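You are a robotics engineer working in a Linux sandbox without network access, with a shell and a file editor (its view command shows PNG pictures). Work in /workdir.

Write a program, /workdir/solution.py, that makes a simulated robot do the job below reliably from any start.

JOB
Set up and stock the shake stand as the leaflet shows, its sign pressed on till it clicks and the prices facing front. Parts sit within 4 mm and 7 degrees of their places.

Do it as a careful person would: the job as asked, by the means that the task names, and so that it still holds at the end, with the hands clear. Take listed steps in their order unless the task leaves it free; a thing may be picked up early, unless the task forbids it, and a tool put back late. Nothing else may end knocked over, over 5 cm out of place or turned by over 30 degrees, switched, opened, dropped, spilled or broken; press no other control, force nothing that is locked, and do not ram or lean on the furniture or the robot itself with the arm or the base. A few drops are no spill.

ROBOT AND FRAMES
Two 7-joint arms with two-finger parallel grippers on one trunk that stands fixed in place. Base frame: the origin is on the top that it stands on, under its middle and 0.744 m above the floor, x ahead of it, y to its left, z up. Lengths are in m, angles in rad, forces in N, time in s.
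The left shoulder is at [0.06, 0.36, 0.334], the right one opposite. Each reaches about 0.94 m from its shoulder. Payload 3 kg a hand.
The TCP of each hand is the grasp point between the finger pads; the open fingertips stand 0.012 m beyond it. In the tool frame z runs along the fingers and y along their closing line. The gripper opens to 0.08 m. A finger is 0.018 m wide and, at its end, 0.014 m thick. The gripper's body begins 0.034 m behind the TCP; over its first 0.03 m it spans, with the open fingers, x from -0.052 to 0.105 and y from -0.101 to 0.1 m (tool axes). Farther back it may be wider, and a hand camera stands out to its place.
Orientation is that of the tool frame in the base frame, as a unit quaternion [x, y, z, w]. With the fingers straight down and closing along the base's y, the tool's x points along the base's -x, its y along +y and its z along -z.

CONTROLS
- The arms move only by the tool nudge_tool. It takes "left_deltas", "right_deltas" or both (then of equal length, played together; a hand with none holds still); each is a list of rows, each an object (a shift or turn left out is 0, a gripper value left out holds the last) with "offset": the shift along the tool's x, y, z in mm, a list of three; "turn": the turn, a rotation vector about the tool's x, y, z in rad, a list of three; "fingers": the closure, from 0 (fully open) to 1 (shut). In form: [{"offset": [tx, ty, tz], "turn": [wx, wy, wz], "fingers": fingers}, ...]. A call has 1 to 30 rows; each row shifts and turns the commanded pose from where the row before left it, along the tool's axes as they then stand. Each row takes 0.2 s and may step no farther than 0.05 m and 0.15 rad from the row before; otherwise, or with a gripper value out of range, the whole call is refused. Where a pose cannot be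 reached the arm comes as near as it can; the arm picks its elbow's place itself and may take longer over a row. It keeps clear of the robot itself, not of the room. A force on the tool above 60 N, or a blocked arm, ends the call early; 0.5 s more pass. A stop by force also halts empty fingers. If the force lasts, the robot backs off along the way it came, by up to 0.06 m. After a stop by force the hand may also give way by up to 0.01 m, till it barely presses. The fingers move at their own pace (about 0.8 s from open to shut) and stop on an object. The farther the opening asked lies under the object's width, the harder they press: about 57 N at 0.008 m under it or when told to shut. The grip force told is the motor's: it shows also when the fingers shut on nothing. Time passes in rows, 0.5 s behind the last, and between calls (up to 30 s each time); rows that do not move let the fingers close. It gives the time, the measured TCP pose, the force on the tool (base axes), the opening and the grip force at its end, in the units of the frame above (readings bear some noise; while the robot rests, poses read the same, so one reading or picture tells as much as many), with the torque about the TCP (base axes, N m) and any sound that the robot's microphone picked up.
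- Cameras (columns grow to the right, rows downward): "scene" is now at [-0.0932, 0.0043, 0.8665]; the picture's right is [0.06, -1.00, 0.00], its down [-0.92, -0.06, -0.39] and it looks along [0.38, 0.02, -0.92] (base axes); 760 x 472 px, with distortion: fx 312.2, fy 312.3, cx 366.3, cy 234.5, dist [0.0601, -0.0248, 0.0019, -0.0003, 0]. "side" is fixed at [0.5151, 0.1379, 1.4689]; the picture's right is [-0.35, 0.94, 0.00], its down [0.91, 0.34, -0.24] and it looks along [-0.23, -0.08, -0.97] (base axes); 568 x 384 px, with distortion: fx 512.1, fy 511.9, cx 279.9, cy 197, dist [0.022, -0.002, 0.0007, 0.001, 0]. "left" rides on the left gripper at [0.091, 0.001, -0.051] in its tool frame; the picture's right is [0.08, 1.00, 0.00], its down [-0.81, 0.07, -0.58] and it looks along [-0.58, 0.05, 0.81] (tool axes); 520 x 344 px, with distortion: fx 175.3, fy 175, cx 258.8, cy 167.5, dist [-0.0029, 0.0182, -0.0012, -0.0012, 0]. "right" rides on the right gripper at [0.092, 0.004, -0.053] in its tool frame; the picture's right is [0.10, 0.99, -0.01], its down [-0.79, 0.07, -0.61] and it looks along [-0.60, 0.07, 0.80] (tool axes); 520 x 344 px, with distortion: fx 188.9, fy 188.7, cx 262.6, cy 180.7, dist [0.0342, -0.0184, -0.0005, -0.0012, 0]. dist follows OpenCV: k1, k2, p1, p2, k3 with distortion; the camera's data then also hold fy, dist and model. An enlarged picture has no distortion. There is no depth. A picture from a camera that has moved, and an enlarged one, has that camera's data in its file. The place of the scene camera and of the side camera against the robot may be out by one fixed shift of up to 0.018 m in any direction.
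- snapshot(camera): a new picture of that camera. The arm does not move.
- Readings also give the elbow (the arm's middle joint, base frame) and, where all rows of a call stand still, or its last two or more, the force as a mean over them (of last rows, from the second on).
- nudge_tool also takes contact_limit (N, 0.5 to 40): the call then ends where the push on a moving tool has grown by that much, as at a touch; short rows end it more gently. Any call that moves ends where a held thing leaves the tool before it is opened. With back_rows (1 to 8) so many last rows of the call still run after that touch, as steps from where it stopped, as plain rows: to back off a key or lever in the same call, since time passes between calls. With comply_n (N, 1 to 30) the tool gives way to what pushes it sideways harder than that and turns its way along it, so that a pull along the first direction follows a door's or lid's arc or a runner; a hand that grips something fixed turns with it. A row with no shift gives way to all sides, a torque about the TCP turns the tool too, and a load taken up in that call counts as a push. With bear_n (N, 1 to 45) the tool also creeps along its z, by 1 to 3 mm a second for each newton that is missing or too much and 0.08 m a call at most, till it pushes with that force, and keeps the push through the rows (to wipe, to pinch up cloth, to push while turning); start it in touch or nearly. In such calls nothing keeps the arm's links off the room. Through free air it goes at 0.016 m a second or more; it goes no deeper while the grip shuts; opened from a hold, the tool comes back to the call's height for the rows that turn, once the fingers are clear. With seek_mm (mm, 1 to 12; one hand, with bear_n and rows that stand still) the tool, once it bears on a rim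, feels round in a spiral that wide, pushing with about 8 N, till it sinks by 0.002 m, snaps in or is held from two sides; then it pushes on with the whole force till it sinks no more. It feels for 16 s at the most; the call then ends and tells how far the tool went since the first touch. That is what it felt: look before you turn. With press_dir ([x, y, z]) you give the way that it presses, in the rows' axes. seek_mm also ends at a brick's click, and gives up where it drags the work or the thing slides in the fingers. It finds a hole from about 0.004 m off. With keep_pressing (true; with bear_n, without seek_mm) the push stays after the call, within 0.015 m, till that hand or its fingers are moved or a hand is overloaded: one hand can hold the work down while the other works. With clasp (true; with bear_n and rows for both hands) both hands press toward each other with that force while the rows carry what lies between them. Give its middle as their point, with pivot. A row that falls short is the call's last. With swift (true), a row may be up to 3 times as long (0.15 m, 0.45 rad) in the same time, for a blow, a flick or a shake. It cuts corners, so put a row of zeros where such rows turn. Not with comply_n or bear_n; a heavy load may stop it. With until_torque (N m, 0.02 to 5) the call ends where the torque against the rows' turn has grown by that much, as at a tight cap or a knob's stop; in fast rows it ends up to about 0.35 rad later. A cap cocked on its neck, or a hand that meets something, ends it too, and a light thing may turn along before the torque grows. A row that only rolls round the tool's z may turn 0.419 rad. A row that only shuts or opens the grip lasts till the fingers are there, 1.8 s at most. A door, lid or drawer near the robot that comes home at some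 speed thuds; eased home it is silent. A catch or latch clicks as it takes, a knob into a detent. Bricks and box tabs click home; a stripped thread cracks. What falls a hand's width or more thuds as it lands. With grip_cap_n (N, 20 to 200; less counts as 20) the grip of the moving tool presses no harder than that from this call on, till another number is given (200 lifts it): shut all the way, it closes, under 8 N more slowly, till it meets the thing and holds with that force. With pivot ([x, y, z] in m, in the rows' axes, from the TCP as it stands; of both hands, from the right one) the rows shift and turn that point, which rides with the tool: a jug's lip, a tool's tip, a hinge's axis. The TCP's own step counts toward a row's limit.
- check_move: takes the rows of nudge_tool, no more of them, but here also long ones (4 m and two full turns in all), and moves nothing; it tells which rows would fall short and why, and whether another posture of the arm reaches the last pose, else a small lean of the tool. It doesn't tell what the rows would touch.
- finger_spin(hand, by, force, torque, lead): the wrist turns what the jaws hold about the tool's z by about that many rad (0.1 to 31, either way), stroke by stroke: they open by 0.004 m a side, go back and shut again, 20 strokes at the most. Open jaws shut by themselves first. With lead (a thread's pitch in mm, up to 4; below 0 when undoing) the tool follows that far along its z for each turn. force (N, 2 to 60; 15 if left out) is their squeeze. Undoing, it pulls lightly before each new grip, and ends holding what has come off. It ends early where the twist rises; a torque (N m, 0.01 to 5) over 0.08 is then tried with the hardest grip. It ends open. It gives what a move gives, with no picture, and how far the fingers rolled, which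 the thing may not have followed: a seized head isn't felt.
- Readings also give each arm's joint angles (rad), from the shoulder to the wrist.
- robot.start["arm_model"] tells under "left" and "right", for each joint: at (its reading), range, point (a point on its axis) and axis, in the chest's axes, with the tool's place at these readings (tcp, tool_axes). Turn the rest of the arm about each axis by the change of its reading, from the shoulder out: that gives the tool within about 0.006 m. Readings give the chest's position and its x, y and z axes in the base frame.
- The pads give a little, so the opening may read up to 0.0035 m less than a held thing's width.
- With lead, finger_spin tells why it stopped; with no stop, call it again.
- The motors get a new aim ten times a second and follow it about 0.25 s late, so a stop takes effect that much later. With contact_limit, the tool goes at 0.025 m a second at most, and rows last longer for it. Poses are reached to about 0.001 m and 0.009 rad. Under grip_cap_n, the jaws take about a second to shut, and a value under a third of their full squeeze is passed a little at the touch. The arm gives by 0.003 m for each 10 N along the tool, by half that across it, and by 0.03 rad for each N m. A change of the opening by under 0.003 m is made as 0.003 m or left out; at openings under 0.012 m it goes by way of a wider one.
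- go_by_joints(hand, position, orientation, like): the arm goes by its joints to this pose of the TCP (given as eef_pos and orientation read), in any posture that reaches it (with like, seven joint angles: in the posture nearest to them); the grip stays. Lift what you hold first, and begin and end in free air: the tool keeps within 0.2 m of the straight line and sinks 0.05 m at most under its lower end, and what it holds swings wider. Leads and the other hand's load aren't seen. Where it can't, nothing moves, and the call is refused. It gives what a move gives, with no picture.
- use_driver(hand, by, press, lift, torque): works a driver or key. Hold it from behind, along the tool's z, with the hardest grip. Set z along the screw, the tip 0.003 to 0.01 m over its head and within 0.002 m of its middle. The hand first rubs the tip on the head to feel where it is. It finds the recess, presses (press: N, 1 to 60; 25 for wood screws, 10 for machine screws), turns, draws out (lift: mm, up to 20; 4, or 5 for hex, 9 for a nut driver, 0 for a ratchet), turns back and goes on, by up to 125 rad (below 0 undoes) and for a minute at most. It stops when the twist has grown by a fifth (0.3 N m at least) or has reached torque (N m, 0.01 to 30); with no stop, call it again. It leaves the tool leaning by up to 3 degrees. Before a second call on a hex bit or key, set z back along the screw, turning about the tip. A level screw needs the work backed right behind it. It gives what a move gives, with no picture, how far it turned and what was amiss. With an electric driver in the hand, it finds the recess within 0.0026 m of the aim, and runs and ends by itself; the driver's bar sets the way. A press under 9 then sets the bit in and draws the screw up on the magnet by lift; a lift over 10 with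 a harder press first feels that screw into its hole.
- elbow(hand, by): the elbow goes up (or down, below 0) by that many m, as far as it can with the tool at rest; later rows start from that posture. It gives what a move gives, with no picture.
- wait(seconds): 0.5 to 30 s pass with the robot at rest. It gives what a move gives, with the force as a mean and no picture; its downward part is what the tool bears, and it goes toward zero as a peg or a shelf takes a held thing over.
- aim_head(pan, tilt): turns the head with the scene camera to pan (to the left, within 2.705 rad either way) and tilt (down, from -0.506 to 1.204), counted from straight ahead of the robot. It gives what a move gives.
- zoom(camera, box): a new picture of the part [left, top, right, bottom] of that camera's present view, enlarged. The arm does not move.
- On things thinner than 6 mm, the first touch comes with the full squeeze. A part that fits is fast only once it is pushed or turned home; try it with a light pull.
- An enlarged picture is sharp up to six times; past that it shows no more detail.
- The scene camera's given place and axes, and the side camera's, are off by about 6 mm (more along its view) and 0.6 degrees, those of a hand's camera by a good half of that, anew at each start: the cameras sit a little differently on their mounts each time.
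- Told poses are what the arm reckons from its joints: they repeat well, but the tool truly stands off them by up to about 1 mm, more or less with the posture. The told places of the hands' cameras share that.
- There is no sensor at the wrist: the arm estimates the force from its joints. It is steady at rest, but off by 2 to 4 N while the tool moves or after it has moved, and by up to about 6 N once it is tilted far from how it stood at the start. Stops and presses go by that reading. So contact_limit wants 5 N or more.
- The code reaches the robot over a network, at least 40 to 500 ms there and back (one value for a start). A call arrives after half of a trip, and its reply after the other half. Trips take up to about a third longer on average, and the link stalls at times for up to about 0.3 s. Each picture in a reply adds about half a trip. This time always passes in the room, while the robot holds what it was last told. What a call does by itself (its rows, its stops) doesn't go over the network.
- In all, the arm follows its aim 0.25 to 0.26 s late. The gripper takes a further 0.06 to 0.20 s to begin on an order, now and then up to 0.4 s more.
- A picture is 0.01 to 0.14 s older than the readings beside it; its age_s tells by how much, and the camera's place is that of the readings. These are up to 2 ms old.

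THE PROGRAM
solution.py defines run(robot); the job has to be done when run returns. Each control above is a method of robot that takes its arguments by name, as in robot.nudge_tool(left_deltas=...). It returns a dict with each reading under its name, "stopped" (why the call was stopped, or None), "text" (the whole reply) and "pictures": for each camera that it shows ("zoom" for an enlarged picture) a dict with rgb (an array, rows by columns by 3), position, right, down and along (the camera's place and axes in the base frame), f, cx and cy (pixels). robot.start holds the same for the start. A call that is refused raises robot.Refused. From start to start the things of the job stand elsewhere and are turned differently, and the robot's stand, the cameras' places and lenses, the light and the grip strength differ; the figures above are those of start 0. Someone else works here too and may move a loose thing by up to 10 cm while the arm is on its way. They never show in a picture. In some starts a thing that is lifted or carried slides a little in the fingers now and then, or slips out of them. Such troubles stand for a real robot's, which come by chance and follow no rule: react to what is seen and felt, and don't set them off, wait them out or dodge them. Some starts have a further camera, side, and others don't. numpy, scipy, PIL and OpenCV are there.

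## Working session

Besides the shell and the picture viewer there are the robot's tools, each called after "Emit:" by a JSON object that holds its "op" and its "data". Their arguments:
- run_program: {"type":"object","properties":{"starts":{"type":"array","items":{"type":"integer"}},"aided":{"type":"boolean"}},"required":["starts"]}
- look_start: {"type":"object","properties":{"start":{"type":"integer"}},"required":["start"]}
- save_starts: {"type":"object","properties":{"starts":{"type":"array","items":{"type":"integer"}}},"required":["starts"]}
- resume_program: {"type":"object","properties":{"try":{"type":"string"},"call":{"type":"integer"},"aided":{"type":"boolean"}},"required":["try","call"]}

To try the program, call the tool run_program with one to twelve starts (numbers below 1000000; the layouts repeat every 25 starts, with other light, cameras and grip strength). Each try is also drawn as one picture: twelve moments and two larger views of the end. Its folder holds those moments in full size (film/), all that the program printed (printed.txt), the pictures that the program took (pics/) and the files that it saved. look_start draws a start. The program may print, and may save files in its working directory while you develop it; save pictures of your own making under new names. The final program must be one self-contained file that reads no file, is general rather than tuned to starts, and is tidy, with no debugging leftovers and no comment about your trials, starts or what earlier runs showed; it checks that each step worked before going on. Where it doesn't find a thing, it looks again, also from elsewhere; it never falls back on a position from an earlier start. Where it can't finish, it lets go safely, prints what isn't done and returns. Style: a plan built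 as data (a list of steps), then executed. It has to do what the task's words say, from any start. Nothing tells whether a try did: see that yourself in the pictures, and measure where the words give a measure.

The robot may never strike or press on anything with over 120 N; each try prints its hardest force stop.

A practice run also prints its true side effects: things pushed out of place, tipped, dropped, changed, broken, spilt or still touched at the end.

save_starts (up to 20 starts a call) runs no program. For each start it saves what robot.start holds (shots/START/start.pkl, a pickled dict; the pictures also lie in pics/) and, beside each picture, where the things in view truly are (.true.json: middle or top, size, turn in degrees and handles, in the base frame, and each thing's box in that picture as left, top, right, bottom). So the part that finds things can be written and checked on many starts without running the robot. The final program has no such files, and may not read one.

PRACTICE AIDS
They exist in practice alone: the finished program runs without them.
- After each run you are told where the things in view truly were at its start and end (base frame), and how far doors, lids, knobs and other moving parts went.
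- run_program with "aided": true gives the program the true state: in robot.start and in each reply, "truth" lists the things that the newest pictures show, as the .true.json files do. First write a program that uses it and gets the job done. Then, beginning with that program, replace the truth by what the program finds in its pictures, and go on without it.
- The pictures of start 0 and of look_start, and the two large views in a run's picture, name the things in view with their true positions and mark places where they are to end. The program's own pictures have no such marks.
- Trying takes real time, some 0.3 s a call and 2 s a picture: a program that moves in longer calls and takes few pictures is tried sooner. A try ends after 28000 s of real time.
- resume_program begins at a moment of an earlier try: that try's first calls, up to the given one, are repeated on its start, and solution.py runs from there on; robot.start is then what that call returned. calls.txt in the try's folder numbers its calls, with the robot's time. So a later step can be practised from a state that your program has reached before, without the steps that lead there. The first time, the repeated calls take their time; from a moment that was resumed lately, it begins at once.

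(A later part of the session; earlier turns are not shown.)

```bash
cd /workdir && cat src/65_scene.py src/67_survey.py
```

```text
# ---------------------------------------------------------------------------
# What is known of the table, and looking at it
# ---------------------------------------------------------------------------

PARKED = np.array([-1.2, -0.3, 0.0, 2.1, 0.0, 1.3, 0.0])
LOOK_TILT = 0.35
EVERYWHERE = (-2000, 2000)


def direction(azimuth, elevation):
    azimuth, elevation = np.radians([azimuth, elevation])
    return np.array([np.cos(azimuth) * np.cos(elevation), np.sin(azimuth) * np.cos(elevation), np.sin(elevation)])


def directions(azimuths, elevations, pose=np.eye(4)):
    """Ways to look from, in degrees; the azimuths count from the pose's x axis."""
    heading = np.degrees(yaw_of(pose))
    return [direction(heading + azimuth, elevation) for elevation in elevations for azimuth in azimuths]


class Scene:
    """The things found so far, the cameras that look at them and the arms' ways between them."""

    def __init__(self, rig):
        self.rig = rig
        self.scale, self.table = 1.0, -0.005
        self.things = []
        self.held = {}
        self.furniture = [box((630, 2000), EVERYWHERE, EVERYWHERE)]
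        self.unexplored = [box(EVERYWHERE, EVERYWHERE, (-100, 300))]
        self.mounts = {hand: np.eye(4) for hand in HANDS}
        self.viewfinders = {hand: View(hand, rig.call("snapshot", camera=hand)["pictures"][hand], np.eye(4))
                            for hand in HANDS}
        self.brackets = {hand: inverse(rig.pose(hand)) @ self.viewfinders[hand].told for hand in HANDS}

    def every(self, kind):
        return [thing for thing in self.things if thing.kind == kind]

    def the(self, kind):
        return self.every(kind)[0]

    def spot(self, support, place, own_turn, way_out):
        """A spot on a support, given in the mm of that thing's shape."""
        return Spot(shift(*np.multiply(place, self.scale * MM)) @ own_turn, support, way_out)

    def resting_on(self, support):
        """The things that a support carries, also by way of each other."""
        direct = [thing for thing in self.things if thing.spot and thing.spot.support is support]
        return direct + [higher for thing in direct for higher in self.resting_on(thing)]

    def correct(self, thing, pose):
        """Takes a thing to be at another pose, with all that it carries."""
        change = pose @ inverse(thing.pose)
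        for part in [thing, *self.resting_on(thing)]:
            part.pose = change @ part.pose
        for hand, (part, grip) in self.held.items():
            if part is thing:
                self.held[hand] = part, replace(grip, pose=inverse(pose) @ self.rig.pose(hand))

    def follow_hands(self):
        for hand, (part, grip) in self.held.items():
            part.pose = self.rig.pose(hand) @ inverse(grip.pose)

    def points(self, *things):
        self.follow_hands()
        return np.concatenate([solid.points(0.04) for thing in things for solid in thing.solids(self.scale)])

    def solids(self, without=()):
        self.follow_hands()
        return [solid for thing in self.things if thing not in without for solid in thing.solids(self.scale)]

    def room(self):
        """The table, the furniture, and whatever may stand to the left and right of the job's things."""
        ys = self.points(*self.things)[:, 1] / MM if self.things else np.array(EVERYWHERE)
        sides = (max(ys.max(), 250) + 130, 3000), (-3000, min(ys.min(), -350) - 130)
        return [box(EVERYWHERE, EVERYWHERE, (-100, self.table / MM)), *self.furniture, *self.unexplored,
                *[box((100, 2000), side, (0, 220)) for side in sides]]

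    def space(self, hand, other_joints=None):
        part, grip = self.held.get(hand, (None, None))
        load = part.solids(self.scale, inverse(grip.pose)) if part else ()
        return Space(self.rig, hand, self.room() + self.solids([part]), load, other_joints)

    def is_at(self, hand, joints):
        return np.abs(self.rig.joints(hand) - joints).max() < 0.05

    def travel(self, hand, joints):
        if self.is_at(hand, joints):
            return
        route = self.space(hand).path(self.rig.joints(hand), joints)
        if route is None:
            raise NoWay(f"the {hand} arm has no free way")
        for posture in route[1:]:
            self.rig.swing(hand, posture)

    def clear_for(self, hand):
        """Parks the other arm, unless it holds something."""
        if other_hand(hand) not in self.held:
            self.travel(other_hand(hand), PARKED)

    def covers(self, camera):
        """The parts of the robot that may stand in a camera's way."""
        solids = trunk_solids(self.rig.arms.values())
        for hand, arm in self.rig.arms.items():
            parts = HAND_SOLIDS + finger_solids(self.rig.opening(hand))
            if hand != camera:
                parts = parts + CAMERA_SOLIDS
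            solids += [part.grown(2 * MM).placed(self.rig.pose(hand)) for part in parts]
            balls = zip(Arm.balls(arm.frames(self.rig.joints(hand)))[0], LINK_BALLS)
            solids += [Solid(shift(*middle), np.full(3, ball[4] * MM), True) for middle, ball in balls
                       if hand != camera or ball[0] < 5]
        return solids

    def picture(self, hand, points=None, margin=0.012):
        """A new view from a hand's camera: the whole picture, or one enlarged to the points."""
        if points is None:
            picture = self.rig.call("snapshot", camera=hand)["pictures"][hand]
        else:
            finder = self.viewfinders[hand]
            finder.pose = self.rig.pose(hand) @ self.brackets[hand] @ self.mounts[hand]
            pixels = finder.project(points)
            pad = margin * finder.focal[0] / np.linalg.norm(points - finder.eye, axis=1).mean()
            low, high = np.clip([pixels.min(axis=0) - pad, pixels.max(axis=0) + pad], 0, finder.size)
            half = finder.size / 2 * np.clip(((high - low) / finder.size).max(), 1 / 6, 1)
            middle = np.clip((low + high) / 2, half, finder.size - half)
            corners = np.concatenate([middle - half, middle + half]).tolist()
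            picture = self.rig.call("zoom", camera=hand, box=corners)["pictures"]["zoom"]
        return View(hand, picture, self.mounts[hand], self.covers(hand))

    def viewpoints(self, hand, points, ways, distance, hiding=(), rolls=8):
        """Postures from which the hand's camera sees the points: (cost, joints, camera pose), best first."""
        other = other_hand(hand)
        space, found = self.space(hand, None if other in self.held else PARKED), []
        middle = (points.min(axis=0) + points.max(axis=0)) / 2
        holder = [solid.placed(self.rig.pose(other)) for solid in HAND_SOLIDS + CAMERA_SOLIDS if other in self.held]
        in_the_way = Obstacles([*hiding, *holder, *trunk_solids(self.rig.arms.values())])
        for way in ways:
            hidden = in_the_way.hide(middle + distance * way, points, 0.5 * MM).mean()
            if hidden > 0.8:
                continue
            eye = (shift(*middle) @ turn(z=np.arctan2(way[1], way[0])) @ turn(y=np.arccos(way[2]))
                   @ shift(z=distance) @ FINGERS_DOWN)
            for roll in np.linspace(0, 2 * np.pi, rolls, endpoint=False):
                tool = eye @ turn(z=roll) @ turn(y=LOOK_TILT) @ shift(*-self.brackets[hand][:3, 3])
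                if space.hand_gap(tool)[0] > TRAVEL_GAP:
                    cost, joints = space.best_posture([tool], self.rig.joints(hand))
                    if joints is not None:
                        found.append((cost + 6 * hidden, joints, tool @ self.brackets[hand]))
        return sorted(found, key=lambda viewpoint: viewpoint[0])

    def view_from(self, hand, joints, points=None, margin=0.012):
        self.clear_for(hand)
        if hand not in self.held and self.rig.opening(hand) < 0.07:
            self.rig.set_opening(hand, FULL_OPENING)
        self.travel(hand, joints)
        self.rig.call("wait", seconds=0.5)
        return self.picture(hand, points, margin)

    def look_at(self, points, ways, distance=0.25, hiding=(), margin=0.012):
        """Takes a free hand's camera to where it sees the points from one of the ways."""
        hands = sorted((hand for hand in HANDS if hand not in self.held), key=lambda hand: (
            np.linalg.norm(points.mean(axis=0) - self.rig.arms[hand].shoulder) + 0.2 * self.is_at(hand, PARKED)))
        for farther, hand in itertools.product((0.0, 0.1, 0.2), hands):
            for _, joints, _ in self.viewpoints(hand, points, ways, distance + farther, hiding)[:2]:
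                with suppress(NoWay):
                    return self.view_from(hand, joints, points, margin)
        raise NoWay("the cameras find no place to look from")

    def measure(self, thing, views, spreads, least=0.6, firmness=0.3):
        """Fits a thing's pose to the views; tells whether it is there."""
        solids = self.solids([thing])
        found = fit(views, thing.shape, thing.pose, self.scale, spreads, solids)
        there = found.share >= least and found.firmness >= firmness
        if there:
            self.correct(thing, found.pose)
        return there


# ---------------------------------------------------------------------------
# Finding the things of the job, and reading the leaflet
# ---------------------------------------------------------------------------

POSTS = (("right", 0.28, -0.45), ("right", 0.32, -0.12), ("left", 0.28, 0.4), ("left", 0.32, 0.08))
POST_SHIFTS = ((0.0, 0.0), (0.07, -0.09), (-0.06, 0.09))

# The slots of the rack: what stands in each, where, and how it is turned.
RACK_SLOTS = (("panel", 0, 55, 0), ("sign", 0, 4.5, 0), ("divider", -135, 0, 90), ("divider", 135, 0, 90),
              ("ticket", -75, -55, 0), ("ticket", 0, -55, 0), ("ticket", 75, -55, 0))
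OUT_OF_RACK = ((0, 0, 15),)

# How loosely each kind of part stands where it was last seen or put.
PLAY = {"panel": spread(1.2, 1, 0.4, 2, 0, 0.3), "sign": spread(1.2, 1.2, 0.4, 1.5, 0, 0.3),
        "divider": spread(1.2, 1, 0.4, 2, 0, 0.4), "ticket": spread(1.2, 1, 0.4, 2.5, 0, 0.8),
        "bottle": spread(3, 3, 0.4), "base": spread(1, 1, yaw=0.4)}


def likest(colours, wanted):
    """Pairs each colour with one of the wanted ones, so that they agree best in all; gives the indices."""
    differences = (np.array(colours)[:, None] - np.array(wanted)) @ (np.eye(3) - 0.2)
    return linear_sum_assignment((differences ** 2).sum(axis=2))[1]


class Survey:
    """Looks over the whole table from above and finds things in those views."""

    def __init__(self, scene):
        self.scene = scene
        self.views = []
        self.leaflet = None
        self.lane_colours = []
        self.stock = {}

    def look_over(self, dx, dy):
        for hand, x, y in POSTS:
            viewpoints = self.scene.viewpoints(hand, np.array([[x + dx, y + dy, 0]]), [UP], 0.52, rolls=1)
            for _, joints, _ in viewpoints:
                with suppress(NoWay):
                    self.views.append(self.scene.view_from(hand, joints))

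    def seek(self, name, finder, *arguments):
        """Runs a finder on the views, and on more views from elsewhere for as long as it fails."""
        for number, post_shift in enumerate(POST_SHIFTS):
            if number or not self.views:
                self.look_over(*post_shift)
            with suppress(NoWay):
                if finder(*arguments):
                    return
        raise Missing(f"cannot find {name}")

    def hunt(self, kind, count, without=(), area=WORK_AREA):
        scene = self.scene
        for view in self.views:
            view.pose = view.told @ scene.mounts[view.camera]
        known = [solid.grown(4 * MM) for solid in scene.solids(without)]
        return hunt(self.views, kind, scene.table, scene.scale, known + scene.furniture[1:], count, area)

    def find_leaflet(self):
        """Finds the leaflet and the wall behind it, and marks where other things seem to stand."""
        scene, shape = self.scene, SHAPES["leaflet"]
        likeness, pose, size = self.hunt("leaflet", 3)[0]
        found = fit(self.views, shape, pose, size, spread(8, 8, 3, 0, 0, 2, 0.04))
        if likeness < 0.42 or found.share < 0.65:
            return False
        self.leaflet = moved(found.pose, found.scale, np.zeros(7)) @ SHEET
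        back = apply(found.pose, found.scale * grid([-0.21, 0.21], [0.105], [0]))[:, 0].max()
        scene.furniture = [box((back / MM, 2000), EVERYWHERE, EVERYWHERE),
                           shape.solids[0].placed(found.pose, found.scale).grown(5 * MM)]
        scene.unexplored = [box((-160, 160), (-80, 80), (0, 170)).placed(self.hunt("rack", 2)[0][1])]
        scene.unexplored += [drum(30, (0, 135)).placed(pose) for _, pose, _ in self.hunt("bottle", 14)]
        return True

    def find_base(self):
        """Finds the base, be it for the first time or after it has been moved."""
        scene, old = self.scene, self.scene.every("base")
        base = old[0] if old else Thing("base", np.eye(4))
        area = base.pose[:2, 3:] + [-0.15, 0.15] if old else WORK_AREA
        places = self.hunt("base", 2, [base, *scene.resting_on(base)], area)
        scene.things += [] if old else [base]
        for _, pose, _ in places:
            scene.correct(base, min((pose, pose @ HALF_TURN), key=lambda p: gap_between(p, base.pose)[1]))
            view = scene.look_at(scene.points(base), directions(range(0, 360, 60), [78]), 0.33,
                                 scene.solids([base]), 0.03)
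            hiding = scene.solids([base])
            fits = [self.fit_base(view, base.pose @ own_turn, hiding) for own_turn in (np.eye(4), HALF_TURN)]
            best = max(fits, key=lambda found: found.share)
            if best.share > 0.65:
                scene.correct(base, shift(*best.pose[:2, 3], scene.table) @ turn(z=yaw_of(best.pose)))
                return True
        scene.things = [thing for thing in scene.things if old or thing is not base]
        return False

    def fit_base(self, view, pose, hiding):
        found = Fit(pose, self.scene.scale)
        for spreads in (spread(8, 8, yaw=3, size=0.05), spread(2, 2, 0, 0.4, 0.4, 1, 0.015)):
            found = fit([view], SHAPES["base"], found.pose, found.scale, spreads, hiding)
        return found

    def unlike_views(self, hand, thing):
        """Views of a thing from near and far, each from a side and at a slant unlike the others."""
        scene, used = self.scene, []
        points, hiding = scene.points(thing), scene.solids([thing]) + scene.unexplored

        def merit(viewpoint):
            cost, _, camera = viewpoint
            return min((0.5 * gap_between(camera, other)[1] + 2 * np.linalg.norm(camera[2, :3] - other[2, :3])
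                        + np.linalg.norm(camera[:3, 2] - other[:3, 2]) for other in used), default=0) - 0.25 * cost

        for distance, count in ((0.21, 3), (0.36, 5)):
            viewpoints = scene.viewpoints(hand, points, directions(range(0, 360, 60), (50, 68)), distance, hiding)
            while viewpoints and len(used) < count:
                viewpoints.sort(key=merit)
                _, joints, camera = viewpoints.pop()
                with suppress(NoWay):
                    view = scene.view_from(hand, joints, points)
                    used.append(camera)
                    yield view

    def calibrate(self):
        """Learns the cameras' mounts, the table's height and the parts' size from views of the base."""
        scene, matches = self.scene, []
        base = scene.the("base")
        for hand in sorted(HANDS, key=lambda name: scene.is_at(name, PARKED)):
            fits = [self.fit_base(view, base.pose, scene.unexplored) for view in self.unlike_views(hand, base)]
            fits = [found for found in fits if found.share > 0.7]
            if len(fits) < 3:
                raise Trouble(f"the {hand} camera cannot make out the base")
            matches += [found.matches[0] for found in fits]
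        base.pose, scene.scale, scene.mounts = calibrate(matches, base.pose, scene.scale, scene.mounts)
        scene.table = base.pose[2, 3]

    def find_rack(self):
        """Finds the rack and the parts in its slots, be it for the first time or after it has been moved."""
        scene, old = self.scene, self.scene.every("rack")
        rack = old[0] if old else Thing("rack", np.eye(4))
        area = rack.pose[:2, 3:] + [-0.15, 0.15] if old else WORK_AREA
        _, pose, _ = self.hunt("rack", 2, [rack, *scene.resting_on(rack)], area)[0]
        scene.correct(rack, min((pose, pose @ HALF_TURN), key=lambda p: gap_between(p, rack.pose)[1]))
        points = apply(rack.pose, scene.scale * grid([-0.15, 0.15], [-0.07, 0.07], [0, 0.12]))
        views = [scene.look_at(points, directions(np.add(end, (-25, 25)), (55, 70), rack.pose), 0.33)
                 for end in (0, 180)]
        if not scene.measure(rack, views, spread(10, 6, yaw=2), 0.4):
            return False
        if not old:
            rack.pose = max((rack.pose, rack.pose @ HALF_TURN), key=lambda p: self.stocked_share(views, p))
            if self.stocked_share(views, rack.pose) < 0.6:
                return False
            scene.things += [rack, *self.parts_in(rack)]
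        scene.measure(rack, views, spread(1.5, 1.5, yaw=0.5))
        for part in scene.resting_on(rack):
            scene.measure(part, views, PLAY[part.kind])
        return True

    def parts_in(self, rack):
        spots = [(kind, self.scene.spot(rack, (x, y, RACK_FLOOR), turn(z=np.radians(yaw)), OUT_OF_RACK))
                 for kind, x, y, yaw in RACK_SLOTS]
        return [Thing(kind, spot.pose, spot) for kind, spot in spots]

    def stocked_share(self, views, pose):
        """How well the views bear out the parts in the slots of a rack at that pose."""
        rack, scale = Thing("rack", pose), self.scene.scale
        parts = self.parts_in(rack)
        return np.mean([fit(views, part.shape, part.pose, scale, PLAY[part.kind],
                            [solid for other in [rack, *parts] if other is not part for solid in other.solids(scale)]
                            ).share for part in parts])

    def find_bottles(self):
        """Finds all the bottles that are not in the stand, and their flavours."""
        scene, shape, found = self.scene, SHAPES["bottle"], []
        loose = [bottle for bottle in scene.every("bottle") if not (bottle.spot and bottle.spot.support)
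                 and all(bottle is not part for part, _ in scene.held.values())]
        flavours = [bottle.flavour for bottle in loose] if scene.every("bottle") else list(self.stock.values())
        hiding = scene.solids(loose)
        for likeness, pose, _ in self.hunt("bottle", len(flavours) + 6, loose):
            bottle = fit(self.views, shape, pose, scene.scale, spread(4, 4, 0.5), hiding)
            if bottle.share > 0.62 and all(gap_between(bottle.pose, other)[0] > 0.04 for _, other in found):
                found.append((likeness + bottle.share, bottle.pose))
                hiding += Thing("bottle", bottle.pose).solids(scene.scale)
        if len(found) < len(flavours):
            return False
        poses = [pose for _, pose in sorted(found, key=lambda place: -place[0])[:len(flavours)]]
        bottles = [Thing("bottle", pose, Spot(pose)) for pose in poses]
        scene.things = [thing for thing in scene.things if thing not in loose] + bottles
        scene.unexplored = []
        if bottles:
            self.name_flavours(bottles, [self.cap_colour(bottle) for bottle in bottles], flavours)
        return True

    def cap_colour(self, bottle):
        points = apply(bottle.pose, ring(9, 124)[:, 0] * self.scene.scale)
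        seen = [(log_colour(view, points, self.scene.solids([bottle])), bare_table(view)) for view in self.views]
        return np.median([cap - table for cap, table in seen if cap is not None] or [np.zeros(3)], axis=0)

    def name_flavours(self, parts, colours, flavours):
        for part, index in zip(parts, likest(colours, [self.lane_colours[flavour] for flavour in flavours])):
            part.flavour = flavours[index]

    def read_leaflet(self):
        """Reads from the drawing which flavour goes where; a flavour is the number of the lane that it heads."""
        scene, sheet = self.scene, self.leaflet
        size = np.linalg.norm(sheet[:3, 0])
        pose, drawing = sheet @ np.diag([1 / size] * 3 + [1]), Shape([], rectangle(*DRAWING, 0, 4), 0)
        for elevations in ((55, 65), (80,), (45,)):
            view = scene.look_at(apply(sheet, drawing.edges[:, 0]), directions((-125, -90, -55), elevations, pose),
                                 0.28, scene.solids(), 0.03)
            found = fit([view], drawing, pose, size, spread(6, 6, yaw=1, size=0.01), scene.solids())
            page = moved(found.pose, found.scale, np.zeros(7))
            caps = {(row, lane): log_colour(view, apply(page @ shift(x * MM, y * MM), ring(3, 0)[:, 0]), scene.solids())
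                    for row, y in DRAWN_ROWS.items() for lane, x in enumerate(DRAWN_LANES)}
            if found.share > 0.6 and all(colour is not None for colour in caps.values()):
                self.lane_colours = [caps["front", lane] for lane in range(len(LANES))]
                self.stock = {place: int(likest([colour], self.lane_colours)[0]) for place, colour in caps.items()}
                return
        raise Trouble("cannot read the leaflet's drawing")

    def read_tickets(self):
        """Learns each ticket's flavour, and turns its frame so that the price is on its front."""
        scene = self.scene
        tickets, rack = scene.every("ticket"), scene.the("rack")
        views = [scene.look_at(scene.points(*tickets), directions(np.add(side, (-20, 0, 20)), (45, 58), rack.pose),
                               0.25, scene.solids(tickets)) for side in (90, -90)]
        face, colours = scene.scale * MM * grid(np.linspace(-17, 17, 24), [0], np.linspace(17, 36, 14)), []
        for ticket in tickets:
            if not scene.measure(ticket, views, PLAY["ticket"]):
                raise Missing("a ticket is not in its slot")
            faces = []
            for view in views:
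                side = np.sign(apply(inverse(ticket.pose), view.eye)[1])
                points = apply(ticket.pose @ shift(y=2 * MM * side), face)
                shades = np.log(cv2.GaussianBlur(view.colours(points.reshape(24, 14, 3)), (3, 3), 0) + 8).reshape(-1, 3)
                shades = shades[view.shows(points, scene.solids([ticket]))]
                if len(shades) < len(points) / 3:
                    raise Trouble("a ticket's face is hidden")
                faces.append((np.ptp(np.percentile(shades.mean(axis=1), (5, 95))), side, np.median(shades, axis=0)))
            blank, printed = sorted(faces, key=lambda seen: seen[0])
            if printed[1] > 0:
                ticket.pose = ticket.pose @ HALF_TURN
                ticket.spot = replace(ticket.spot, offset=ticket.spot.offset @ HALF_TURN)
            colours.append(blank[2])
        self.name_flavours(tickets, colours, range(len(LANES)))

    def look_again(self):
        """Finds the base, the rack and the loose bottles anew."""
        self.views = []
        self.seek("the base", self.find_base)
        self.seek("the rack", self.find_rack)
        self.seek("the bottles", self.find_bottles)
```

```bash
cd /workdir && cat src/70_grasps.py src/80_handling.py src/90_plan.py
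```

```text
# ---------------------------------------------------------------------------
# Choosing how to take a part from where it is to where it goes
# ---------------------------------------------------------------------------

HAND_GAP = 0.0025


@dataclass
class Grip:
    """The tool's pose in the part's frame, the width that it holds, and the openings to take and to let go."""
    pose: np.ndarray
    width: float
    opening: float
    release: float
    cost: float


# For each kind, in mm and degrees: the width held, the spare opening to take and to let go, the
# pads' depths under the top, the hand's turns about the upright, its offsets along the part, its tilts.
HOLDS = {
    "panel": (3, 17, 11, (22, 13), (0,), (0, -25, 25), range(-50, 51, 10)),
    "sign": (4, 17, 10, (22, 13), (0,), (0, -25, 25), range(-50, 51, 10)),
    "divider": (3, 17, 11, (22, 13), (0,), (0, -20, 20, -40, 40), range(-50, 51, 10)),
    "ticket": (46, 10, 4, (13, 6), (90, -90), (0,), range(-70, 71, 5)),
    "bottle": (34, 22, 8, (12,), (0,), (0,), range(-50, 51, 10)),
}


def grips_of(kind, scale):
    """The ways to hold a part from above, best first."""
    width, to_take, to_release, depths, *choices = HOLDS[kind]
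    own, grips = Obstacles(Thing(kind, np.eye(4)).solids(scale)), []
    for depth, about, offset, tilt in itertools.product(depths, *choices):
        pose = (shift(offset * MM, 0, (SHAPES[kind].height * scale - depth) * MM) @ turn(z=np.radians(about))
                @ FINGERS_DOWN @ turn(y=np.radians(tilt)) @ shift(z=-0.007 if kind == "ticket" else -0.003))
        if (own.distance(apply(pose, HAND_BALLS[:, :3])) - HAND_BALLS[:, 3]).min() > HAND_GAP:
            cost = (tilt / 45) ** 2 + abs(offset) / (80 if kind == "divider" else 20) + (depths[0] - depth) / 10
            grips.append(Grip(pose, *(width * scale + np.array([0, to_take, to_release])) * MM, cost))
    return sorted(grips, key=lambda grip: grip.cost)


@dataclass
class Approach:
    """A way in to a part's pose: the part's turn, offsets from there outward, and the posture at the outer end."""
    cost: float = np.inf
    turn: np.ndarray = None
    offsets: np.ndarray = None
    joints: np.ndarray = None

    def __bool__(self):
        return self.joints is not None


def best_approach(space, spot, turns, grip, opening, near=None):
    """The best way to a spot for the empty and the loaded hand, over the part's like turns."""
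    best, corners = Approach(), spot.corners
    inner = np.concatenate([np.linspace(a, b, 3, endpoint=False) for a, b in zip([np.zeros(3), *corners], corners)])
    offsets = np.concatenate([inner, corners[-1] + np.outer(np.arange(0, 0.18, 0.015), UP)])
    for own_turn in turns:
        poses = np.array([spot.pose @ own_turn @ grip.pose] * len(offsets))
        poses[:, :3, 3] += offsets
        if space.finger_gap(poses[:1], opening)[0] < HAND_GAP:
            continue
        gaps = space.finger_gap(poses, opening)
        top = np.argmax((space.hand_gap(poses) > TRAVEL_GAP) & (offsets[:, 2] >= max(corners[-1, 2], 0.055)))
        if not top or gaps[:top].min() < HAND_GAP:
            continue
        cost, joints = space.best_posture(poses[[*range(0, top, 3), top]], near)
        cost += max(0.0, 1 - gaps[:top].min() / 0.008)
        if cost < best.cost:
            best = Approach(cost, own_turn, np.array([*corners, offsets[top]]), joints)
    return best


@dataclass
class Move:
    """One hand's way to take a part and to set it on a spot."""
    cost: float = np.inf
    hand: str = None
    part: Thing = None
    grip: Grip = None
    taking: Approach = None
    spot: Spot = None

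    def __bool__(self):
        return self.hand is not None


def working_space(scene, hand, part, grip):
    """The room for handling a part with the other arm parked. Fingers may brush a ticket, which gives way."""
    solids = scene.room() + scene.solids(scene.every("ticket") if part.kind == "ticket" else [part])
    return Space(scene.rig, hand, solids, part.solids(scene.scale, inverse(grip.pose)), PARKED)


def best_move(scene, part, source, spot):
    """The best move of a part from one spot to another."""
    best, turns = Move(), part.shape.symmetries()
    for grip, hand in itertools.product(grips_of(part.kind, scene.scale), HANDS):
        if grip.cost + 1.0 > best.cost:
            break
        space = working_space(scene, hand, part, grip)
        setting = best_approach(space, spot, turns, grip, grip.release)
        if grip.cost + setting.cost < best.cost:
            taking = best_approach(space, source, turns, grip, grip.opening, setting.joints)
            if grip.cost + setting.cost + taking.cost < best.cost:
                best = Move(grip.cost + setting.cost + taking.cost, hand, part, grip, taking, spot)
    return best


def as_it_stands(part):
    """The spot that a part is on, at the very pose that it has."""
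    return replace(part.spot, offset=part.spot.offset @ inverse(part.spot.pose) @ part.pose)


def resting_spots(scene, part):
    """Free spots where a part can be set down, to be taken again in another way."""
    if part.kind == "bottle":
        spots = [Spot(shift(*place)) for place in grid([0.22, 0.32, 0.42], np.linspace(-0.3, 0.3, 7), [scene.table])]
        room = Obstacles(scene.furniture + scene.solids([part]))
        return [spot for spot in spots if room.distance(spot.pose[:3, 3]) > 0.07]
    slots = [scene.spot(scene.the("rack"), (x, y, RACK_FLOOR), turn(z=np.radians(yaw + extra)), OUT_OF_RACK)
             for kind, x, y, yaw in RACK_SLOTS if kind == part.kind for extra in (0, 180)[:3 - part.shape.turns]]
    return [slot for slot in slots
            if all(gap_between(slot.pose, other.pose)[0] > 0.03 for other in scene.every(part.kind) if other is not part)]


def next_move(scene, parts, spot):
    """The best move that brings one of the parts to the spot, or else to where it can be taken there from."""
    best = min((best_move(scene, part, as_it_stands(part), spot) for part in parts), key=lambda move: move.cost)
    if best:
        return best
    for part in parts:
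        onward = [(best_move(scene, part, rest, spot).cost, rest) for rest in resting_spots(scene, part)]
        for cost, rest in sorted(onward, key=lambda pair: pair[0]):
            move = np.isfinite(cost) and best_move(scene, part, as_it_stands(part), rest)
            if move:
                return move
    raise NoWay(f"no hand can take the {parts[0].kind} to its place")


# ---------------------------------------------------------------------------
# Taking, carrying and setting down
# ---------------------------------------------------------------------------

TOUCH = 8.0

# How a part may sit in the fingers after a good grip, and after it has slid in them.
SNUG = {"ticket": spread(0.2, 0.8, 0.5, 2, 0, 0), "bottle": spread(0.8, 0.3, 0.5, 0.2, 0.4, 0),
        **dict.fromkeys(("panel", "sign", "divider"), spread(1.5, 0.25, 0.5, 0.1, 0.3, 0.1))}
SLID = {"ticket": spread(0.3, 4, 6, 8, 0.3, 0.3),
        **dict.fromkeys(("panel", "sign", "divider", "bottle"), spread(5, 0.5, 7, 0.2, 4, 0.2))}

# Sideways offsets (mm) of the tries to get a part into a mouth.
PROBES = ((0, 0), (0, 0), (0, 1.3), (0, -1.3), (1.5, 0), (-1.5, 0))


class Handler:
    """Carries out moves, and checks each stage by sight and touch."""

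    def __init__(self, scene):
        self.scene, self.rig = scene, scene.rig

    def take(self, move):
        scene, rig, hand, part, grip = self.scene, self.rig, move.hand, move.part, move.grip
        expected = part.pose
        view = scene.view_from(hand, move.taking.joints, scene.points(part))
        if not scene.measure(part, [view], PLAY[part.kind]) or gap_between(expected, part.pose)[0] > 0.008:
            raise Missing(f"the {part.kind} is no longer where it was")
        tool = part.pose @ move.taking.turn @ grip.pose
        way = [shift(*offset) @ tool for offset in move.taking.offsets]
        rig.set_opening(hand, grip.opening)
        rig.glide(hand, *way[::-1], tool, contact_limit=TOUCH)
        if gap_between(rig.pose(hand), tool)[0] < 0.003:
            rig.set_opening(hand, 0)
        if not self.holds(hand, grip):
            rig.set_opening(hand, max(grip.opening, rig.opening(hand)))
            rig.glide(hand, *[pose for pose in way if pose[2, 3] > rig.pose(hand)[2, 3]] or way[-1:])
            raise Missing(f"the fingers did not get the {part.kind}")
        slip = inverse(tool) @ rig.pose(hand)
        pose = grip.pose @ shift(slip[0, 3], 0, slip[2, 3]) @ turn(y=rotation_vector(slip)[1])
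        scene.held[hand] = part, replace(grip, pose=pose)
        part.origin, part.spot = as_it_stands(part), None
        rig.glide(hand, way[0], speed=0.04) and rig.glide(hand, *way[1:], speed=0.08)
        self.expect_held(hand)

    def holds(self, hand, grip):
        return -min(0.0035, 0.6 * grip.width) < self.rig.opening(hand) - grip.width < 0.0035

    def expect_held(self, hand):
        part, grip = self.scene.held[hand]
        if not self.holds(hand, grip):
            raise Trouble(f"the {part.kind} slipped out of the fingers")

    def carry(self, hand, spot):
        """Takes the held part to where the way in to the spot begins."""
        part, grip = self.scene.held[hand]
        approach = best_approach(working_space(self.scene, hand, part, grip), spot, part.shape.symmetries(),
                                 grip, grip.release, self.rig.joints(hand))
        if not approach:
            raise NoWay(f"the {part.kind} cannot be set down as it is held")
        self.scene.clear_for(hand)
        self.scene.travel(hand, approach.joints)
        self.rig.call("wait", seconds=0.5)
        self.expect_held(hand)
        return approach

    def sits_as_taken(self, hand):
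        """Measures the held part with the hand's own camera; tells whether it has kept its place in the fingers."""
        scene, (part, _) = self.scene, self.scene.held[hand]
        view, expected = scene.picture(hand, scene.points(part)), part.pose
        return scene.measure(part, [view], SNUG[part.kind], 0.65, 0.4) and gap_between(expected, part.pose)[0] < 0.003

    def measure_hold(self, hand):
        """Measures the held part with both cameras, the other hand's from the side."""
        scene, (part, _) = self.scene, self.scene.held[hand]
        views = [scene.picture(hand, scene.points(part), 0.025)]
        with suppress(NoWay):
            ways = directions((55, 90, 125, -55, -90, -125), (15, 35), self.rig.pose(hand))
            views.append(scene.look_at(scene.points(part), ways, 0.3, scene.solids([part]), 0.025))
        scene.measure(part, views[-1:], SLID[part.kind])
        scene.measure(part, views, SNUG[part.kind])

    def set_down(self, hand, spot):
        """Brings the held part down on a spot, lets go of it there and draws back."""
        scene, rig, (part, _) = self.scene, self.rig, self.scene.held[hand]
        clips = part.kind == "sign" and spot.support.kind == "panel"
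        approach = self.carry(hand, spot)
        for number, probe in enumerate(PROBES):
            if not self.sits_as_taken(hand) or number == 1:
                self.measure_hold(hand)
                approach = self.carry(hand, spot)
            self.check_support(hand, spot)
            grip = scene.held[hand][1]
            tool = spot.pose @ shift(*np.multiply(probe, MM)) @ approach.turn @ grip.pose
            way = [shift(*offset) @ tool for offset in approach.offsets]
            rig.sounds = ""
            down = self.lower(hand, tool, way, 0.002 * clips) and (not clips or self.press_home(hand, tool))
            self.expect_held(hand)
            if down:
                rig.set_opening(hand, grip.release)
                del scene.held[hand]
                part.pose, part.spot = spot.pose, spot
            rig.glide(hand, *[pose for pose in way[:-1] if pose[2, 3] > rig.pose(hand)[2, 3]], way[-1], speed=0.06)
            if down:
                return
        raise Trouble(f"the {part.kind} does not go into its place")

    def check_support(self, hand, spot):
        """Measures the base or the rack from where the hand now is."""
        scene, support = self.scene, spot.support
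        while support and support.spot:
            support = support.spot.support
        if support and not scene.measure(support, [scene.picture(hand, scene.points(support))], PLAY["base"], 0.5):
            view = scene.look_at(scene.points(support), directions(range(0, 360, 45), (40, 60)), 0.33,
                                 scene.solids([support]))
            scene.clear_for(hand)
            if not scene.measure(support, [view], PLAY["base"], 0.5):
                raise Missing(f"the {support.kind} is no longer where it was")

    def lower(self, hand, tool, way, beyond):
        """Goes down a way by touch; tells whether the part got well into the mouth."""
        rig, mouth = self.rig, way[0]
        if not rig.glide(hand, *way[::-1], contact_limit=1.5 * TOUCH):
            return False
        trim = blend(np.eye(4), inverse(rig.pose(hand)) @ mouth, 0.8)
        rig.glide(hand, mouth @ trim, shift(z=-beyond) @ tool @ trim, contact_limit=TOUCH, speed=0.025)
        depth, before = mouth[2, 3] - tool[2, 3] - 0.003, np.inf
        while 0.002 < (height := rig.pose(hand)[2, 3] - tool[2, 3]) < before - 0.0008:
            rig.glide(hand, shift(z=-height) @ rig.pose(hand), contact_limit=TOUCH, speed=0.025)
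            before = height
        return height < 0.45 * depth

    def press_home(self, hand, tool):
        """Presses the sign down, each time harder, till it clicks."""
        rig = self.rig
        for force in (16, 26, 36, 45):
            if "snap" in rig.sounds or rig.pose(hand)[2, 3] < tool[2, 3] - 0.004:
                break
            rig.nudge(hand, [{}] * 8, bear_n=force, press_dir=(-rig.pose(hand)[2, :3]).tolist())
            rig.aims[hand] = rig.pose(hand)
        return "snap" in rig.sounds


# ---------------------------------------------------------------------------
# The job
# ---------------------------------------------------------------------------

TRIES = 5
WITHIN = 0.003, np.radians(5)
QUARTER_TURN = turn(z=np.pi / 2)


@dataclass(eq=False)
class Seat:
    """A part's place in the stand: on what, where (mm), how turned, the way out, and its cap in the drawing.

    The part is let go at the release pose, counted from its place.
    """
    name: str
    kind: str
    support: str
    place: tuple
    way_out: tuple
    drawn: tuple = None
    turn: np.ndarray = field(default_factory=shift)
    release: np.ndarray = field(default_factory=shift)


def stand_seats():
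    """The parts' places, in the order of the leaflet."""
    sides = ("left", "middle", "right")
    seats = [Seat("back panel", "panel", "base", (0, PANEL_SLOT, FLOOR), ((0, 0, 38),)),
             Seat("sign", "sign", "panel", (0, 0, 150 - CLIP_DEPTH), ((0, 0, 16), (0, 0, 30), (0, -28, 70)))]
    seats += [Seat(f"{side} divider", "divider", "base", (x, TRAY_MIDDLE, FLOOR),
                   ((0, 0, 38), (0, 0, 52), (0, -28, 92)), turn=QUARTER_TURN)
              for side, x in (("left", -30), ("right", 30))]
    seats += [Seat(f"{row} {sides[lane]} bottle", "bottle", "base", (x, y, FLOOR),
                   ((0, 0, 38), (0, -24, 82)), (row, lane))
              for row, y in ROWS.items() for lane, x in enumerate(LANES)]
    seats += [Seat(f"{sides[1 + out]} ticket", "ticket", "base", (LANES[1 + out], TICKET_SLOT, FLOOR),
                   ((0, 0, 13), (3.5 * out, 0, 15), (3.5 * out, 0, 24), (3.5 * out, -12, 64)), ("front", 1 + out),
                   release=shift(0.3 * MM * out, 0, (1 + 1.5 * abs(out)) * MM) @ turn(y=0.045 * out))
              for out in (0, -1, 1)]
    return seats


class Job:
    """The actions that the plan's steps name."""

    def __init__(self, robot):
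        self.rig = Rig(robot)
        self.scene = Scene(self.rig)
        self.survey = Survey(self.scene)
        self.handler = Handler(self.scene)
        self.filled = {}

    def find_things(self):
        for hand in HANDS:
            self.rig.glide(hand, shift(-0.14, 0, 0.08) @ self.rig.pose(hand), speed=0.2)
        survey = self.survey
        survey.seek("the leaflet", survey.find_leaflet)
        survey.seek("the base", survey.find_base)
        survey.calibrate()
        survey.read_leaflet()
        survey.seek("the rack", survey.find_rack)
        survey.seek("the bottles", survey.find_bottles)

    def read_tickets(self):
        self.survey.read_tickets()

    def spot_of(self, seat):
        return self.scene.spot(self.scene.the(seat.support), seat.place, seat.turn @ seat.release, seat.way_out)

    def fill(self, seat):
        """Brings a fitting part to a seat, and sees that it sits there."""
        scene, spot = self.scene, self.spot_of(seat)
        parts = [self.filled[seat]] if seat in self.filled else [
            part for part in scene.every(seat.kind)
            if part.flavour == self.survey.stock.get(seat.drawn) and part not in self.filled.values()]
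        for _ in range(3):
            move = next_move(scene, parts, spot)
            self.handler.take(move)
            self.filled.pop(seat, None)
            self.handler.set_down(move.hand, move.spot)
            view = scene.picture(move.hand, scene.points(move.part))
            if move.spot is spot:
                self.filled[seat] = move.part
                if self.sits(seat, [view]) or self.sits(seat, self.side_views(move.part)):
                    return
            else:
                scene.measure(move.part, [view], PLAY[seat.kind])
            parts = [move.part]
        raise Trouble(f"the {seat.name} does not sit in its place")

    def side_views(self, part):
        """Views of a part in the stand from its left and from its right."""
        scene = self.scene
        return [scene.look_at(scene.points(part), directions(azimuths, (45, 65), scene.the("base").pose), 0.27,
                              scene.solids([part])) for azimuths in ((-65, -35, 35, 65), (-115, -145, 145, 115))]

    def sits(self, seat, views):
        scene, part = self.scene, self.filled[seat]
        place = self.spot_of(seat).pose @ inverse(seat.release)
        middle = shift(z=part.shape.height / 2 * scene.scale * MM)
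        return (scene.measure(part, views, PLAY[part.kind] + spread(z=1))
                and all(np.less(gap_between(place @ middle, part.pose @ middle), WITHIN)))

    def measure_panel(self):
        panel = self.scene.the("panel")
        views = self.side_views(panel)
        self.scene.measure(self.scene.the("base"), views, PLAY["base"])
        if not self.scene.measure(panel, views, PLAY["panel"]):
            raise Missing("the panel is not in its slot")

    def clear_hands(self):
        for hand in HANDS:
            self.scene.travel(hand, PARKED)

    def recover(self, trouble):
        """Gets back to empty hands and a known table."""
        scene = self.scene
        if isinstance(trouble, Missing):
            self.survey.look_again()
        for hand, (part, grip) in list(scene.held.items()):
            if self.handler.holds(hand, grip):
                self.handler.set_down(hand, part.origin)
            else:
                del scene.held[hand]
                part.pose, part.spot = part.origin.pose, part.origin
                self.survey.look_again()


@dataclass
class Step:
    title: str
    action: object
    arguments: tuple = ()


def make_plan():
    panel, sign, *others = stand_seats()
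    stock, tickets = others[:-len(LANES)], others[-len(LANES):]
    return [Step("find the parts and read the leaflet", Job.find_things),
            Step("stand the back panel in the base", Job.fill, (panel,)),
            Step("see how the panel stands", Job.measure_panel),
            Step("press the sign on till it clicks", Job.fill, (sign,)),
            *[Step(f"put in the {seat.name}", Job.fill, (seat,)) for seat in stock],
            Step("read the price tickets", Job.read_tickets),
            *[Step(f"put in the {seat.name}, price to the front", Job.fill, (seat,)) for seat in tickets],
            Step("take the hands clear", Job.clear_hands)]


def carry_out(job, step):
    for tries_left in reversed(range(TRIES)):
        try:
            return step.action(job, *step.arguments)
        except Trouble as trouble:
            print(f"{step.title}: {trouble}")
            job.recover(trouble)
            if not tries_left:
                raise


def run(robot):
    job, plan = Job(robot), make_plan()
    for number, step in enumerate(plan):
        try:
            carry_out(job, step)
        except Trouble as trouble:
            print(f"Stopped, because {trouble}. Not done: {'; '.join(later.title for later in plan[number:])}.")
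            return
    print("The stand is set up and stocked.")
```

```bash
cd /workdir && cat dev/hooks.py dev/ld.py dev/ed.py dev/layouts.py dev/off.py show.py; ls runs | tail -30; ls runs/022_start105 | head -20
```

```text
import pickle,time,traceback
KIND={'stand base':'base','punched back panel':'panel','header sign':'sign','lane divider':'divider','price ticket':'ticket','shake bottle':'bottle','slotted block':'rack'}
TRUTHF=open('truth.txt','w');SWINGS=open('swings.txt','w');LOGF=open('log.txt','w');DEV={'n':0,'t':0,'truth':[],'t0':time.time()}
def log(*a): print('[%d|%.0f|%.0f]'%(DEV.get('calls',0),DEV['t'],time.time()-DEV['t0']),*a,file=LOGF,flush=True)
def rnd(a,k=1): return np.round(np.asarray(a,float),k).tolist()
_call=Rig.call
def call(self,control,**k):
    DEV['calls']=DEV.get('calls',0)+1
    if control=='go_by_joints': q0=self.joints(k['hand'])
    try: r=_call(self,control,**k)
    except Trouble as e:
        log('   REFUSED',e,*((k['hand'],q0.tolist(),rnd(k['like'],3)) if control=='go_by_joints' else ()));raise
    if control=='go_by_joints':
        print(k['hand'],q0.tolist(),rnd(k['like'],3),round(r['t']-DEV['t'],1),file=SWINGS,flush=True)
        if np.abs(self.joints(k['hand'])-k['like']).max()>0.12: log('   ODD POSTURE',k['hand'],q0.tolist(),rnd(k['like'],3),self.joints(k['hand']).tolist())
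    DEV['t']=r.get('t',DEV['t'])
    if control in('zoom','snapshot'):
        DEV['truth']=r.get('truth') or []
        for t in DEV['truth']:
            if 'size' in t:
                L=DEV.setdefault('seen',{}).setdefault(t['name'],[])
                if not any(np.linalg.norm(np.subtract(c,t['centre']))<0.004 for c in L): L.append(t['centre']);print(DEV['calls'],round(DEV['t']),t['name'],t['centre'],t['yaw'],t['tilt'],file=TRUTHF,flush=True)
    if r.get('stopped') or r.get('heard'): log('   !',control,(r.get('stopped') or '')[:200].replace('the force on the tool changed by as much as was asked','touch').split('; the commanded')[0],r.get('heard'))
    return r
Rig.call=call
_picture=Scene.picture
def picture(self,camera,*a,**k):
    v=_picture(self,camera,*a,**k);DEV['n']+=1;v.n=DEV['n']
    d={k:x for k,x in v.__dict__.items() if k not in('image','covers')};d['covers']=[s.__dict__ for s in v.covers];self.solids()
    pickle.dump(dict(view=d,truth=DEV['truth'],scale=self.scale,table=self.table,things=[{k:x for k,x in t.__dict__.items() if k in('kind','pose','flavour')} for t in self.things],state={k:v for k,v in self.rig.readings.items() if k not in('pictures','arm_model','truth')}),open('p%03d.pkl'%v.n,'wb'))
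    return v
Scene.picture=picture
def true_error(thing,scale):
    c=[t for t in DEV['truth'] if KIND.get(t['name'])==thing.kind and 'size' in t]
    if not c: return ''
    M=thing.pose@shift(z=thing.shape.height*scale*MM/2)
    t=min(c,key=lambda t:np.linalg.norm(t['centre']-M[:3,3]))
    return 'TRUE %s yaw %.1f tilt %s'%(rnd(apply(inverse(M),t['centre'])/MM),(t['yaw']-np.degrees(yaw_of(M))+45)%90-45,t['tilt'])
_fit=fit
def fit(*a,**k):
    DEV['fit']=_fit(*a,**k);return DEV['fit']
_measure=Scene.measure
def measure(self,thing,views,*a,**k):
    self.solids();old=thing.pose;ok=_measure(self,thing,views,*a,**k);d=inverse(old)@DEV['fit'].pose
    log('  measure',thing.kind,[v.n for v in views],ok,'%.2f/%.2f'%(DEV['fit'].share,DEV['fit'].firmness),'moved',rnd(d[:3,3]/MM),rnd(np.degrees(rotation_vector(d))),true_error(thing,self.scale))
    return ok
Scene.measure=measure

def wrap(owner,name,before=None,after=None):
    f=getattr(owner,name) if isinstance(owner,type) else owner[name]
    def g(*a,**k):
        if before: log(name,*before(*a,**k))
        r=f(*a,**k)
        if after: log(name,'->',*after(r,*a,**k))
        return r
    setattr(owner,name,g) if isinstance(owner,type) else owner.__setitem__(name,g)
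_print=print
def print(*a,**k):
    _print(*a,**k)
    if 'file' not in k: log('PRINT',*a)
def P(p): return rnd(p[:3,3]/MM,0),round(np.degrees(yaw_of(p)))
wrap(globals(),'carry_out',lambda j,s:['=====',s.title])
wrap(globals(),'hunt',None,lambda r,v,kind,*a:[kind,[('%.2f'%c,*P(p)[0][:2]) for c,p,s in r[:8]]])
wrap(globals(),'next_move',None,lambda m,sc,parts,spot:[m.hand,m.part.kind,m.part.flavour,'cost %.2f grip %.2f'%(m.cost,m.grip.cost),'direct' if m.spot is spot else ('VIA',P(m.spot.pose))])
wrap(Survey,'fit_base',None,lambda f,s,v,*a:[v.n,'%.2f'%f.share,P(f.pose),'%.3f'%f.scale])
wrap(Survey,'stocked_share',None,lambda r,*a:['%.2f'%r])
wrap(Survey,'calibrate',None,lambda r,s:[s.scene.scale,s.scene.table,{h:(rnd(m[:3,3]/MM),rnd(rotation_vector(m)*1000)) for h,m in s.scene.mounts.items()}])
wrap(Survey,'read_leaflet',None,lambda r,s:['%.2f'%DEV['fit'].share,rnd(np.exp(s.lane_colours),0),list(s.stock.values())])
wrap(Survey,'name_flavours',None,lambda r,s,parts,c,f:[(p.flavour,P(p.pose),rnd(x,2)) for p,x in zip(parts,c)])
wrap(Handler,'lower',None,lambda r,s,h,tool,way,b:[r,'left',rnd((s.rig.pose(h)-tool)[:3,3]@s.scene.the('base').pose[:3,:3]/MM),'open',s.rig.opening(h),'F',s.rig.readings[h+'_contact_force']])
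wrap(Handler,'take',None,lambda r,s,m:[s.rig.opening(m.hand),'%.4f'%m.grip.width,s.rig.readings[m.hand+'_grip_force']])
wrap(Handler,'measure_hold',lambda s,h:['HOLD'])
_run=run
def run(robot):
    try: _run(robot)
    except Exception: log('CRASH',traceback.format_exc())
exec(open('/workdir/dev/off.py').read())
from PIL import Image
from mont import mont
def rnd(a,k=1): return np.round(np.asarray(a,float),k).tolist()
def last(): return sorted(glob.glob('/workdir/runs/*'))[-1]
def ldv(run,n):
    if isinstance(run,int): run=glob.glob('/workdir/runs/%03d_*'%run)[0]
    d=pickle.load(open('%s/p%03d.pkl'%(run,n),'rb'));v=View.__new__(View);v.__dict__.update(d['view'])
    v.covers=[Solid(**s) for s in v.covers];v.image=v.rgb.astype(np.float32);v.d=d;v.things=[Thing(**t) for t in d['things']]
    return v
def draw(v,items,k=2,solids=(),gain=None):
    a=v.rgb*(gain or 230/np.percentile(v.rgb,99));im=cv2.resize(np.clip(a,0,255).astype(np.uint8),None,fx=k,fy=k,interpolation=cv2.INTER_CUBIC)
    for shape,pose,s in items:
        P=moved(pose,s,np.zeros(7));e=apply(P,shape.edges_seen_from(apply(np.linalg.inv(P),v.eye)))
        ok=v.shows(e.mean(1),[x.placed(pose,s) for x in shape.solids]+list(solids),0.0003)
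        for (p,q),o in zip((v.project(e)+0.5)*k-0.5,ok):
            if o: m=p+(q-p)*0.5;cv2.line(im,tuple((p*16).astype(int).tolist()),tuple((m*16).astype(int).tolist()),(255,0,0),1,cv2.LINE_AA,4)
    cv2.putText(im,str(v.__dict__.get('n','')),(3,14),0,0.5,(0,255,255))
    return Image.fromarray(im)
def recal(V,P0,s):
    M=[]
    for v in V:
        f=Fit(P0,s)
        for sp in(spread(7,7,yaw=3,size=0.05),spread(2,2,0,.4,.4,1,0.015)): f=fit([v],SHAPES['base'],f.pose,f.scale,sp)
        M+=f.matches
    return calibrate(M,P0,s,{h:np.eye(4) for h in HANDS})
def edit(p,*pairs):
    p=p if '/' in p else '/workdir/src/'+p;s=open(p).read()
    for a,b in pairs:
        assert s.count(a)==1,(p,a,s.count(a))
        s=s.replace(a,b)
    open(p,'w').write(s)
def layout(k):
    t={}
    for j in(k,k+25,k+50,k+75):
        for n,v in truth(j).items():
            for a in v:
                L=t.setdefault(n,[])
                if not any(np.hypot(*np.subtract(a['centre'],b['centre'])[:2])<0.01 for b in L): L.append(a)
    b=t['base'][0];s=b['size'][0]/0.2;z=b['foot_top_z'][0]
    P=lambda a,zz=z:shift(*a['centre'][:2],zz)@turn(z=np.radians(a['yaw']))
    rack=P(t['sign'][0])@HALF_TURN@shift(y=-4.5*s*MM)
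    L=t.get('leaflet',[dict(centre=[0.62,-0.2,0.13],size=[0.42,0.2,0.27],yaw=-90)])[0]
    flips=[abs((a['yaw']-t['sign'][0]['yaw']+180)%360-180)>90 for a in sorted(t['ticket'],key=lambda a:apply(inverse(rack),a['centre'])[0])]
    return dict(s=s,z=z,base=P(b),rack=rack,bottles=[P(a) for a in t['bottle']],leaflet=L,flips=flips)
def things_of(l):
    s=l['s'];at=lambda T,x,y,z:T@shift(x*s*MM,y*s*MM,z*s*MM)
    B,R=l['base'],l['rack'];Q=turn(z=np.pi/2)
    jobs=[(Thing('panel',at(R,0,55,6)@turn(x=0.05)),at(B,0,PANEL_SLOT,FLOOR)),(Thing('sign',at(R,0,4.5,6)),at(B,0,PANEL_SLOT,FLOOR+138))]
    jobs+=[(Thing('divider',at(R,135*k,0,6)@Q),at(B,30*k,TRAY_MIDDLE,FLOOR)@Q) for k in(-1,1)]
    spots=[at(B,x,y,FLOOR) for y in ROWS.values() for x in LANES]
    jobs+=[(Thing('bottle',p),g) for p,g in zip(l['bottles'],spots)]
    jobs+=[(Thing('ticket',at(R,75*(k-1),-55,6)@(np.eye(4) if l['flips'][k] else HALF_TURN)),at(B,LANES[lane],TICKET_SLOT,FLOOR+4)) for k,lane in((2,1),(0,2),(1,0))]
    L=l['leaflet']
    fixed=[Solid(shift(*L['centre'])@turn(z=np.radians(L['yaw']))@turn(x=-np.arctan2(L['size'][1],L['size'][2]))@shift(y=0.077),np.array([L['size'][0]/2,0.08,np.hypot(*L['size'][1:])/2])),box((-500,1000),(-1500,1500),(-100,l['z']*1000)),box((L['centre'][0]*1000+115,1500),(-1500,1500),(-100,2000)),box((-500,1000),(L['centre'][1]*1000+990,1500),(0,250))]
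    return [Thing('base',B),Thing('rack',R)],jobs,fixed
import sys,glob,pickle,time; sys.path[:0]=['/workdir/dev','/workdir']
exec(''.join(open(f).read() for f in sorted(glob.glob('/workdir/src/*.py'))))
from tools import truth
class Fake:
    Refused=Exception
    def __init__(s,k): s.start=pickle.load(open(f'/workdir/shots/{k}/start.pkl','rb'))
import sys,pickle,numpy as np
from PIL import Image,ImageDraw
from mont import mont
ims=[]
for f in sys.argv[3:]:
    a=(lambda d:d.get('view',d)['rgb'])(pickle.load(open(f,'rb'))) if f.endswith('pkl') else np.array(Image.open(f).convert('RGB'))
    a=np.clip(a*(230/np.percentile(a,99)),0,255).astype(np.uint8)
    w=int(520*float(sys.argv[2]));i=Image.fromarray(a).resize((w,w*a.shape[0]//a.shape[1]),Image.LANCZOS);ImageDraw.Draw(i).text((2,2),f.split('/')[-1],fill='red');ims.append(i)
mont(ims,'v/a.png',int(sys.argv[1]))
018_start3
018_start6
019_start0
019_start10
019_start11
019_start2
019_start27
019_start28
019_start30
019_start31
019_start4
019_start7
019_start8
019_start9
020_start100
021_start101
021_start102
021_start103
021_start104
021_start105
021_start106
021_start107
021_start108
021_start109
021_start110
021_start111
022_start1
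022_start105
022_start106
022_start3
calls.txt
film
film.png
log.txt
p001.pkl
p002.pkl
p003.pkl
p004.pkl
p005.pkl
p006.pkl
p007.pkl
p008.pkl
p009.pkl
p010.pkl
p011.pkl
p012.pkl
p013.pkl
p014.pkl
p015.pkl
p016.pkl
```

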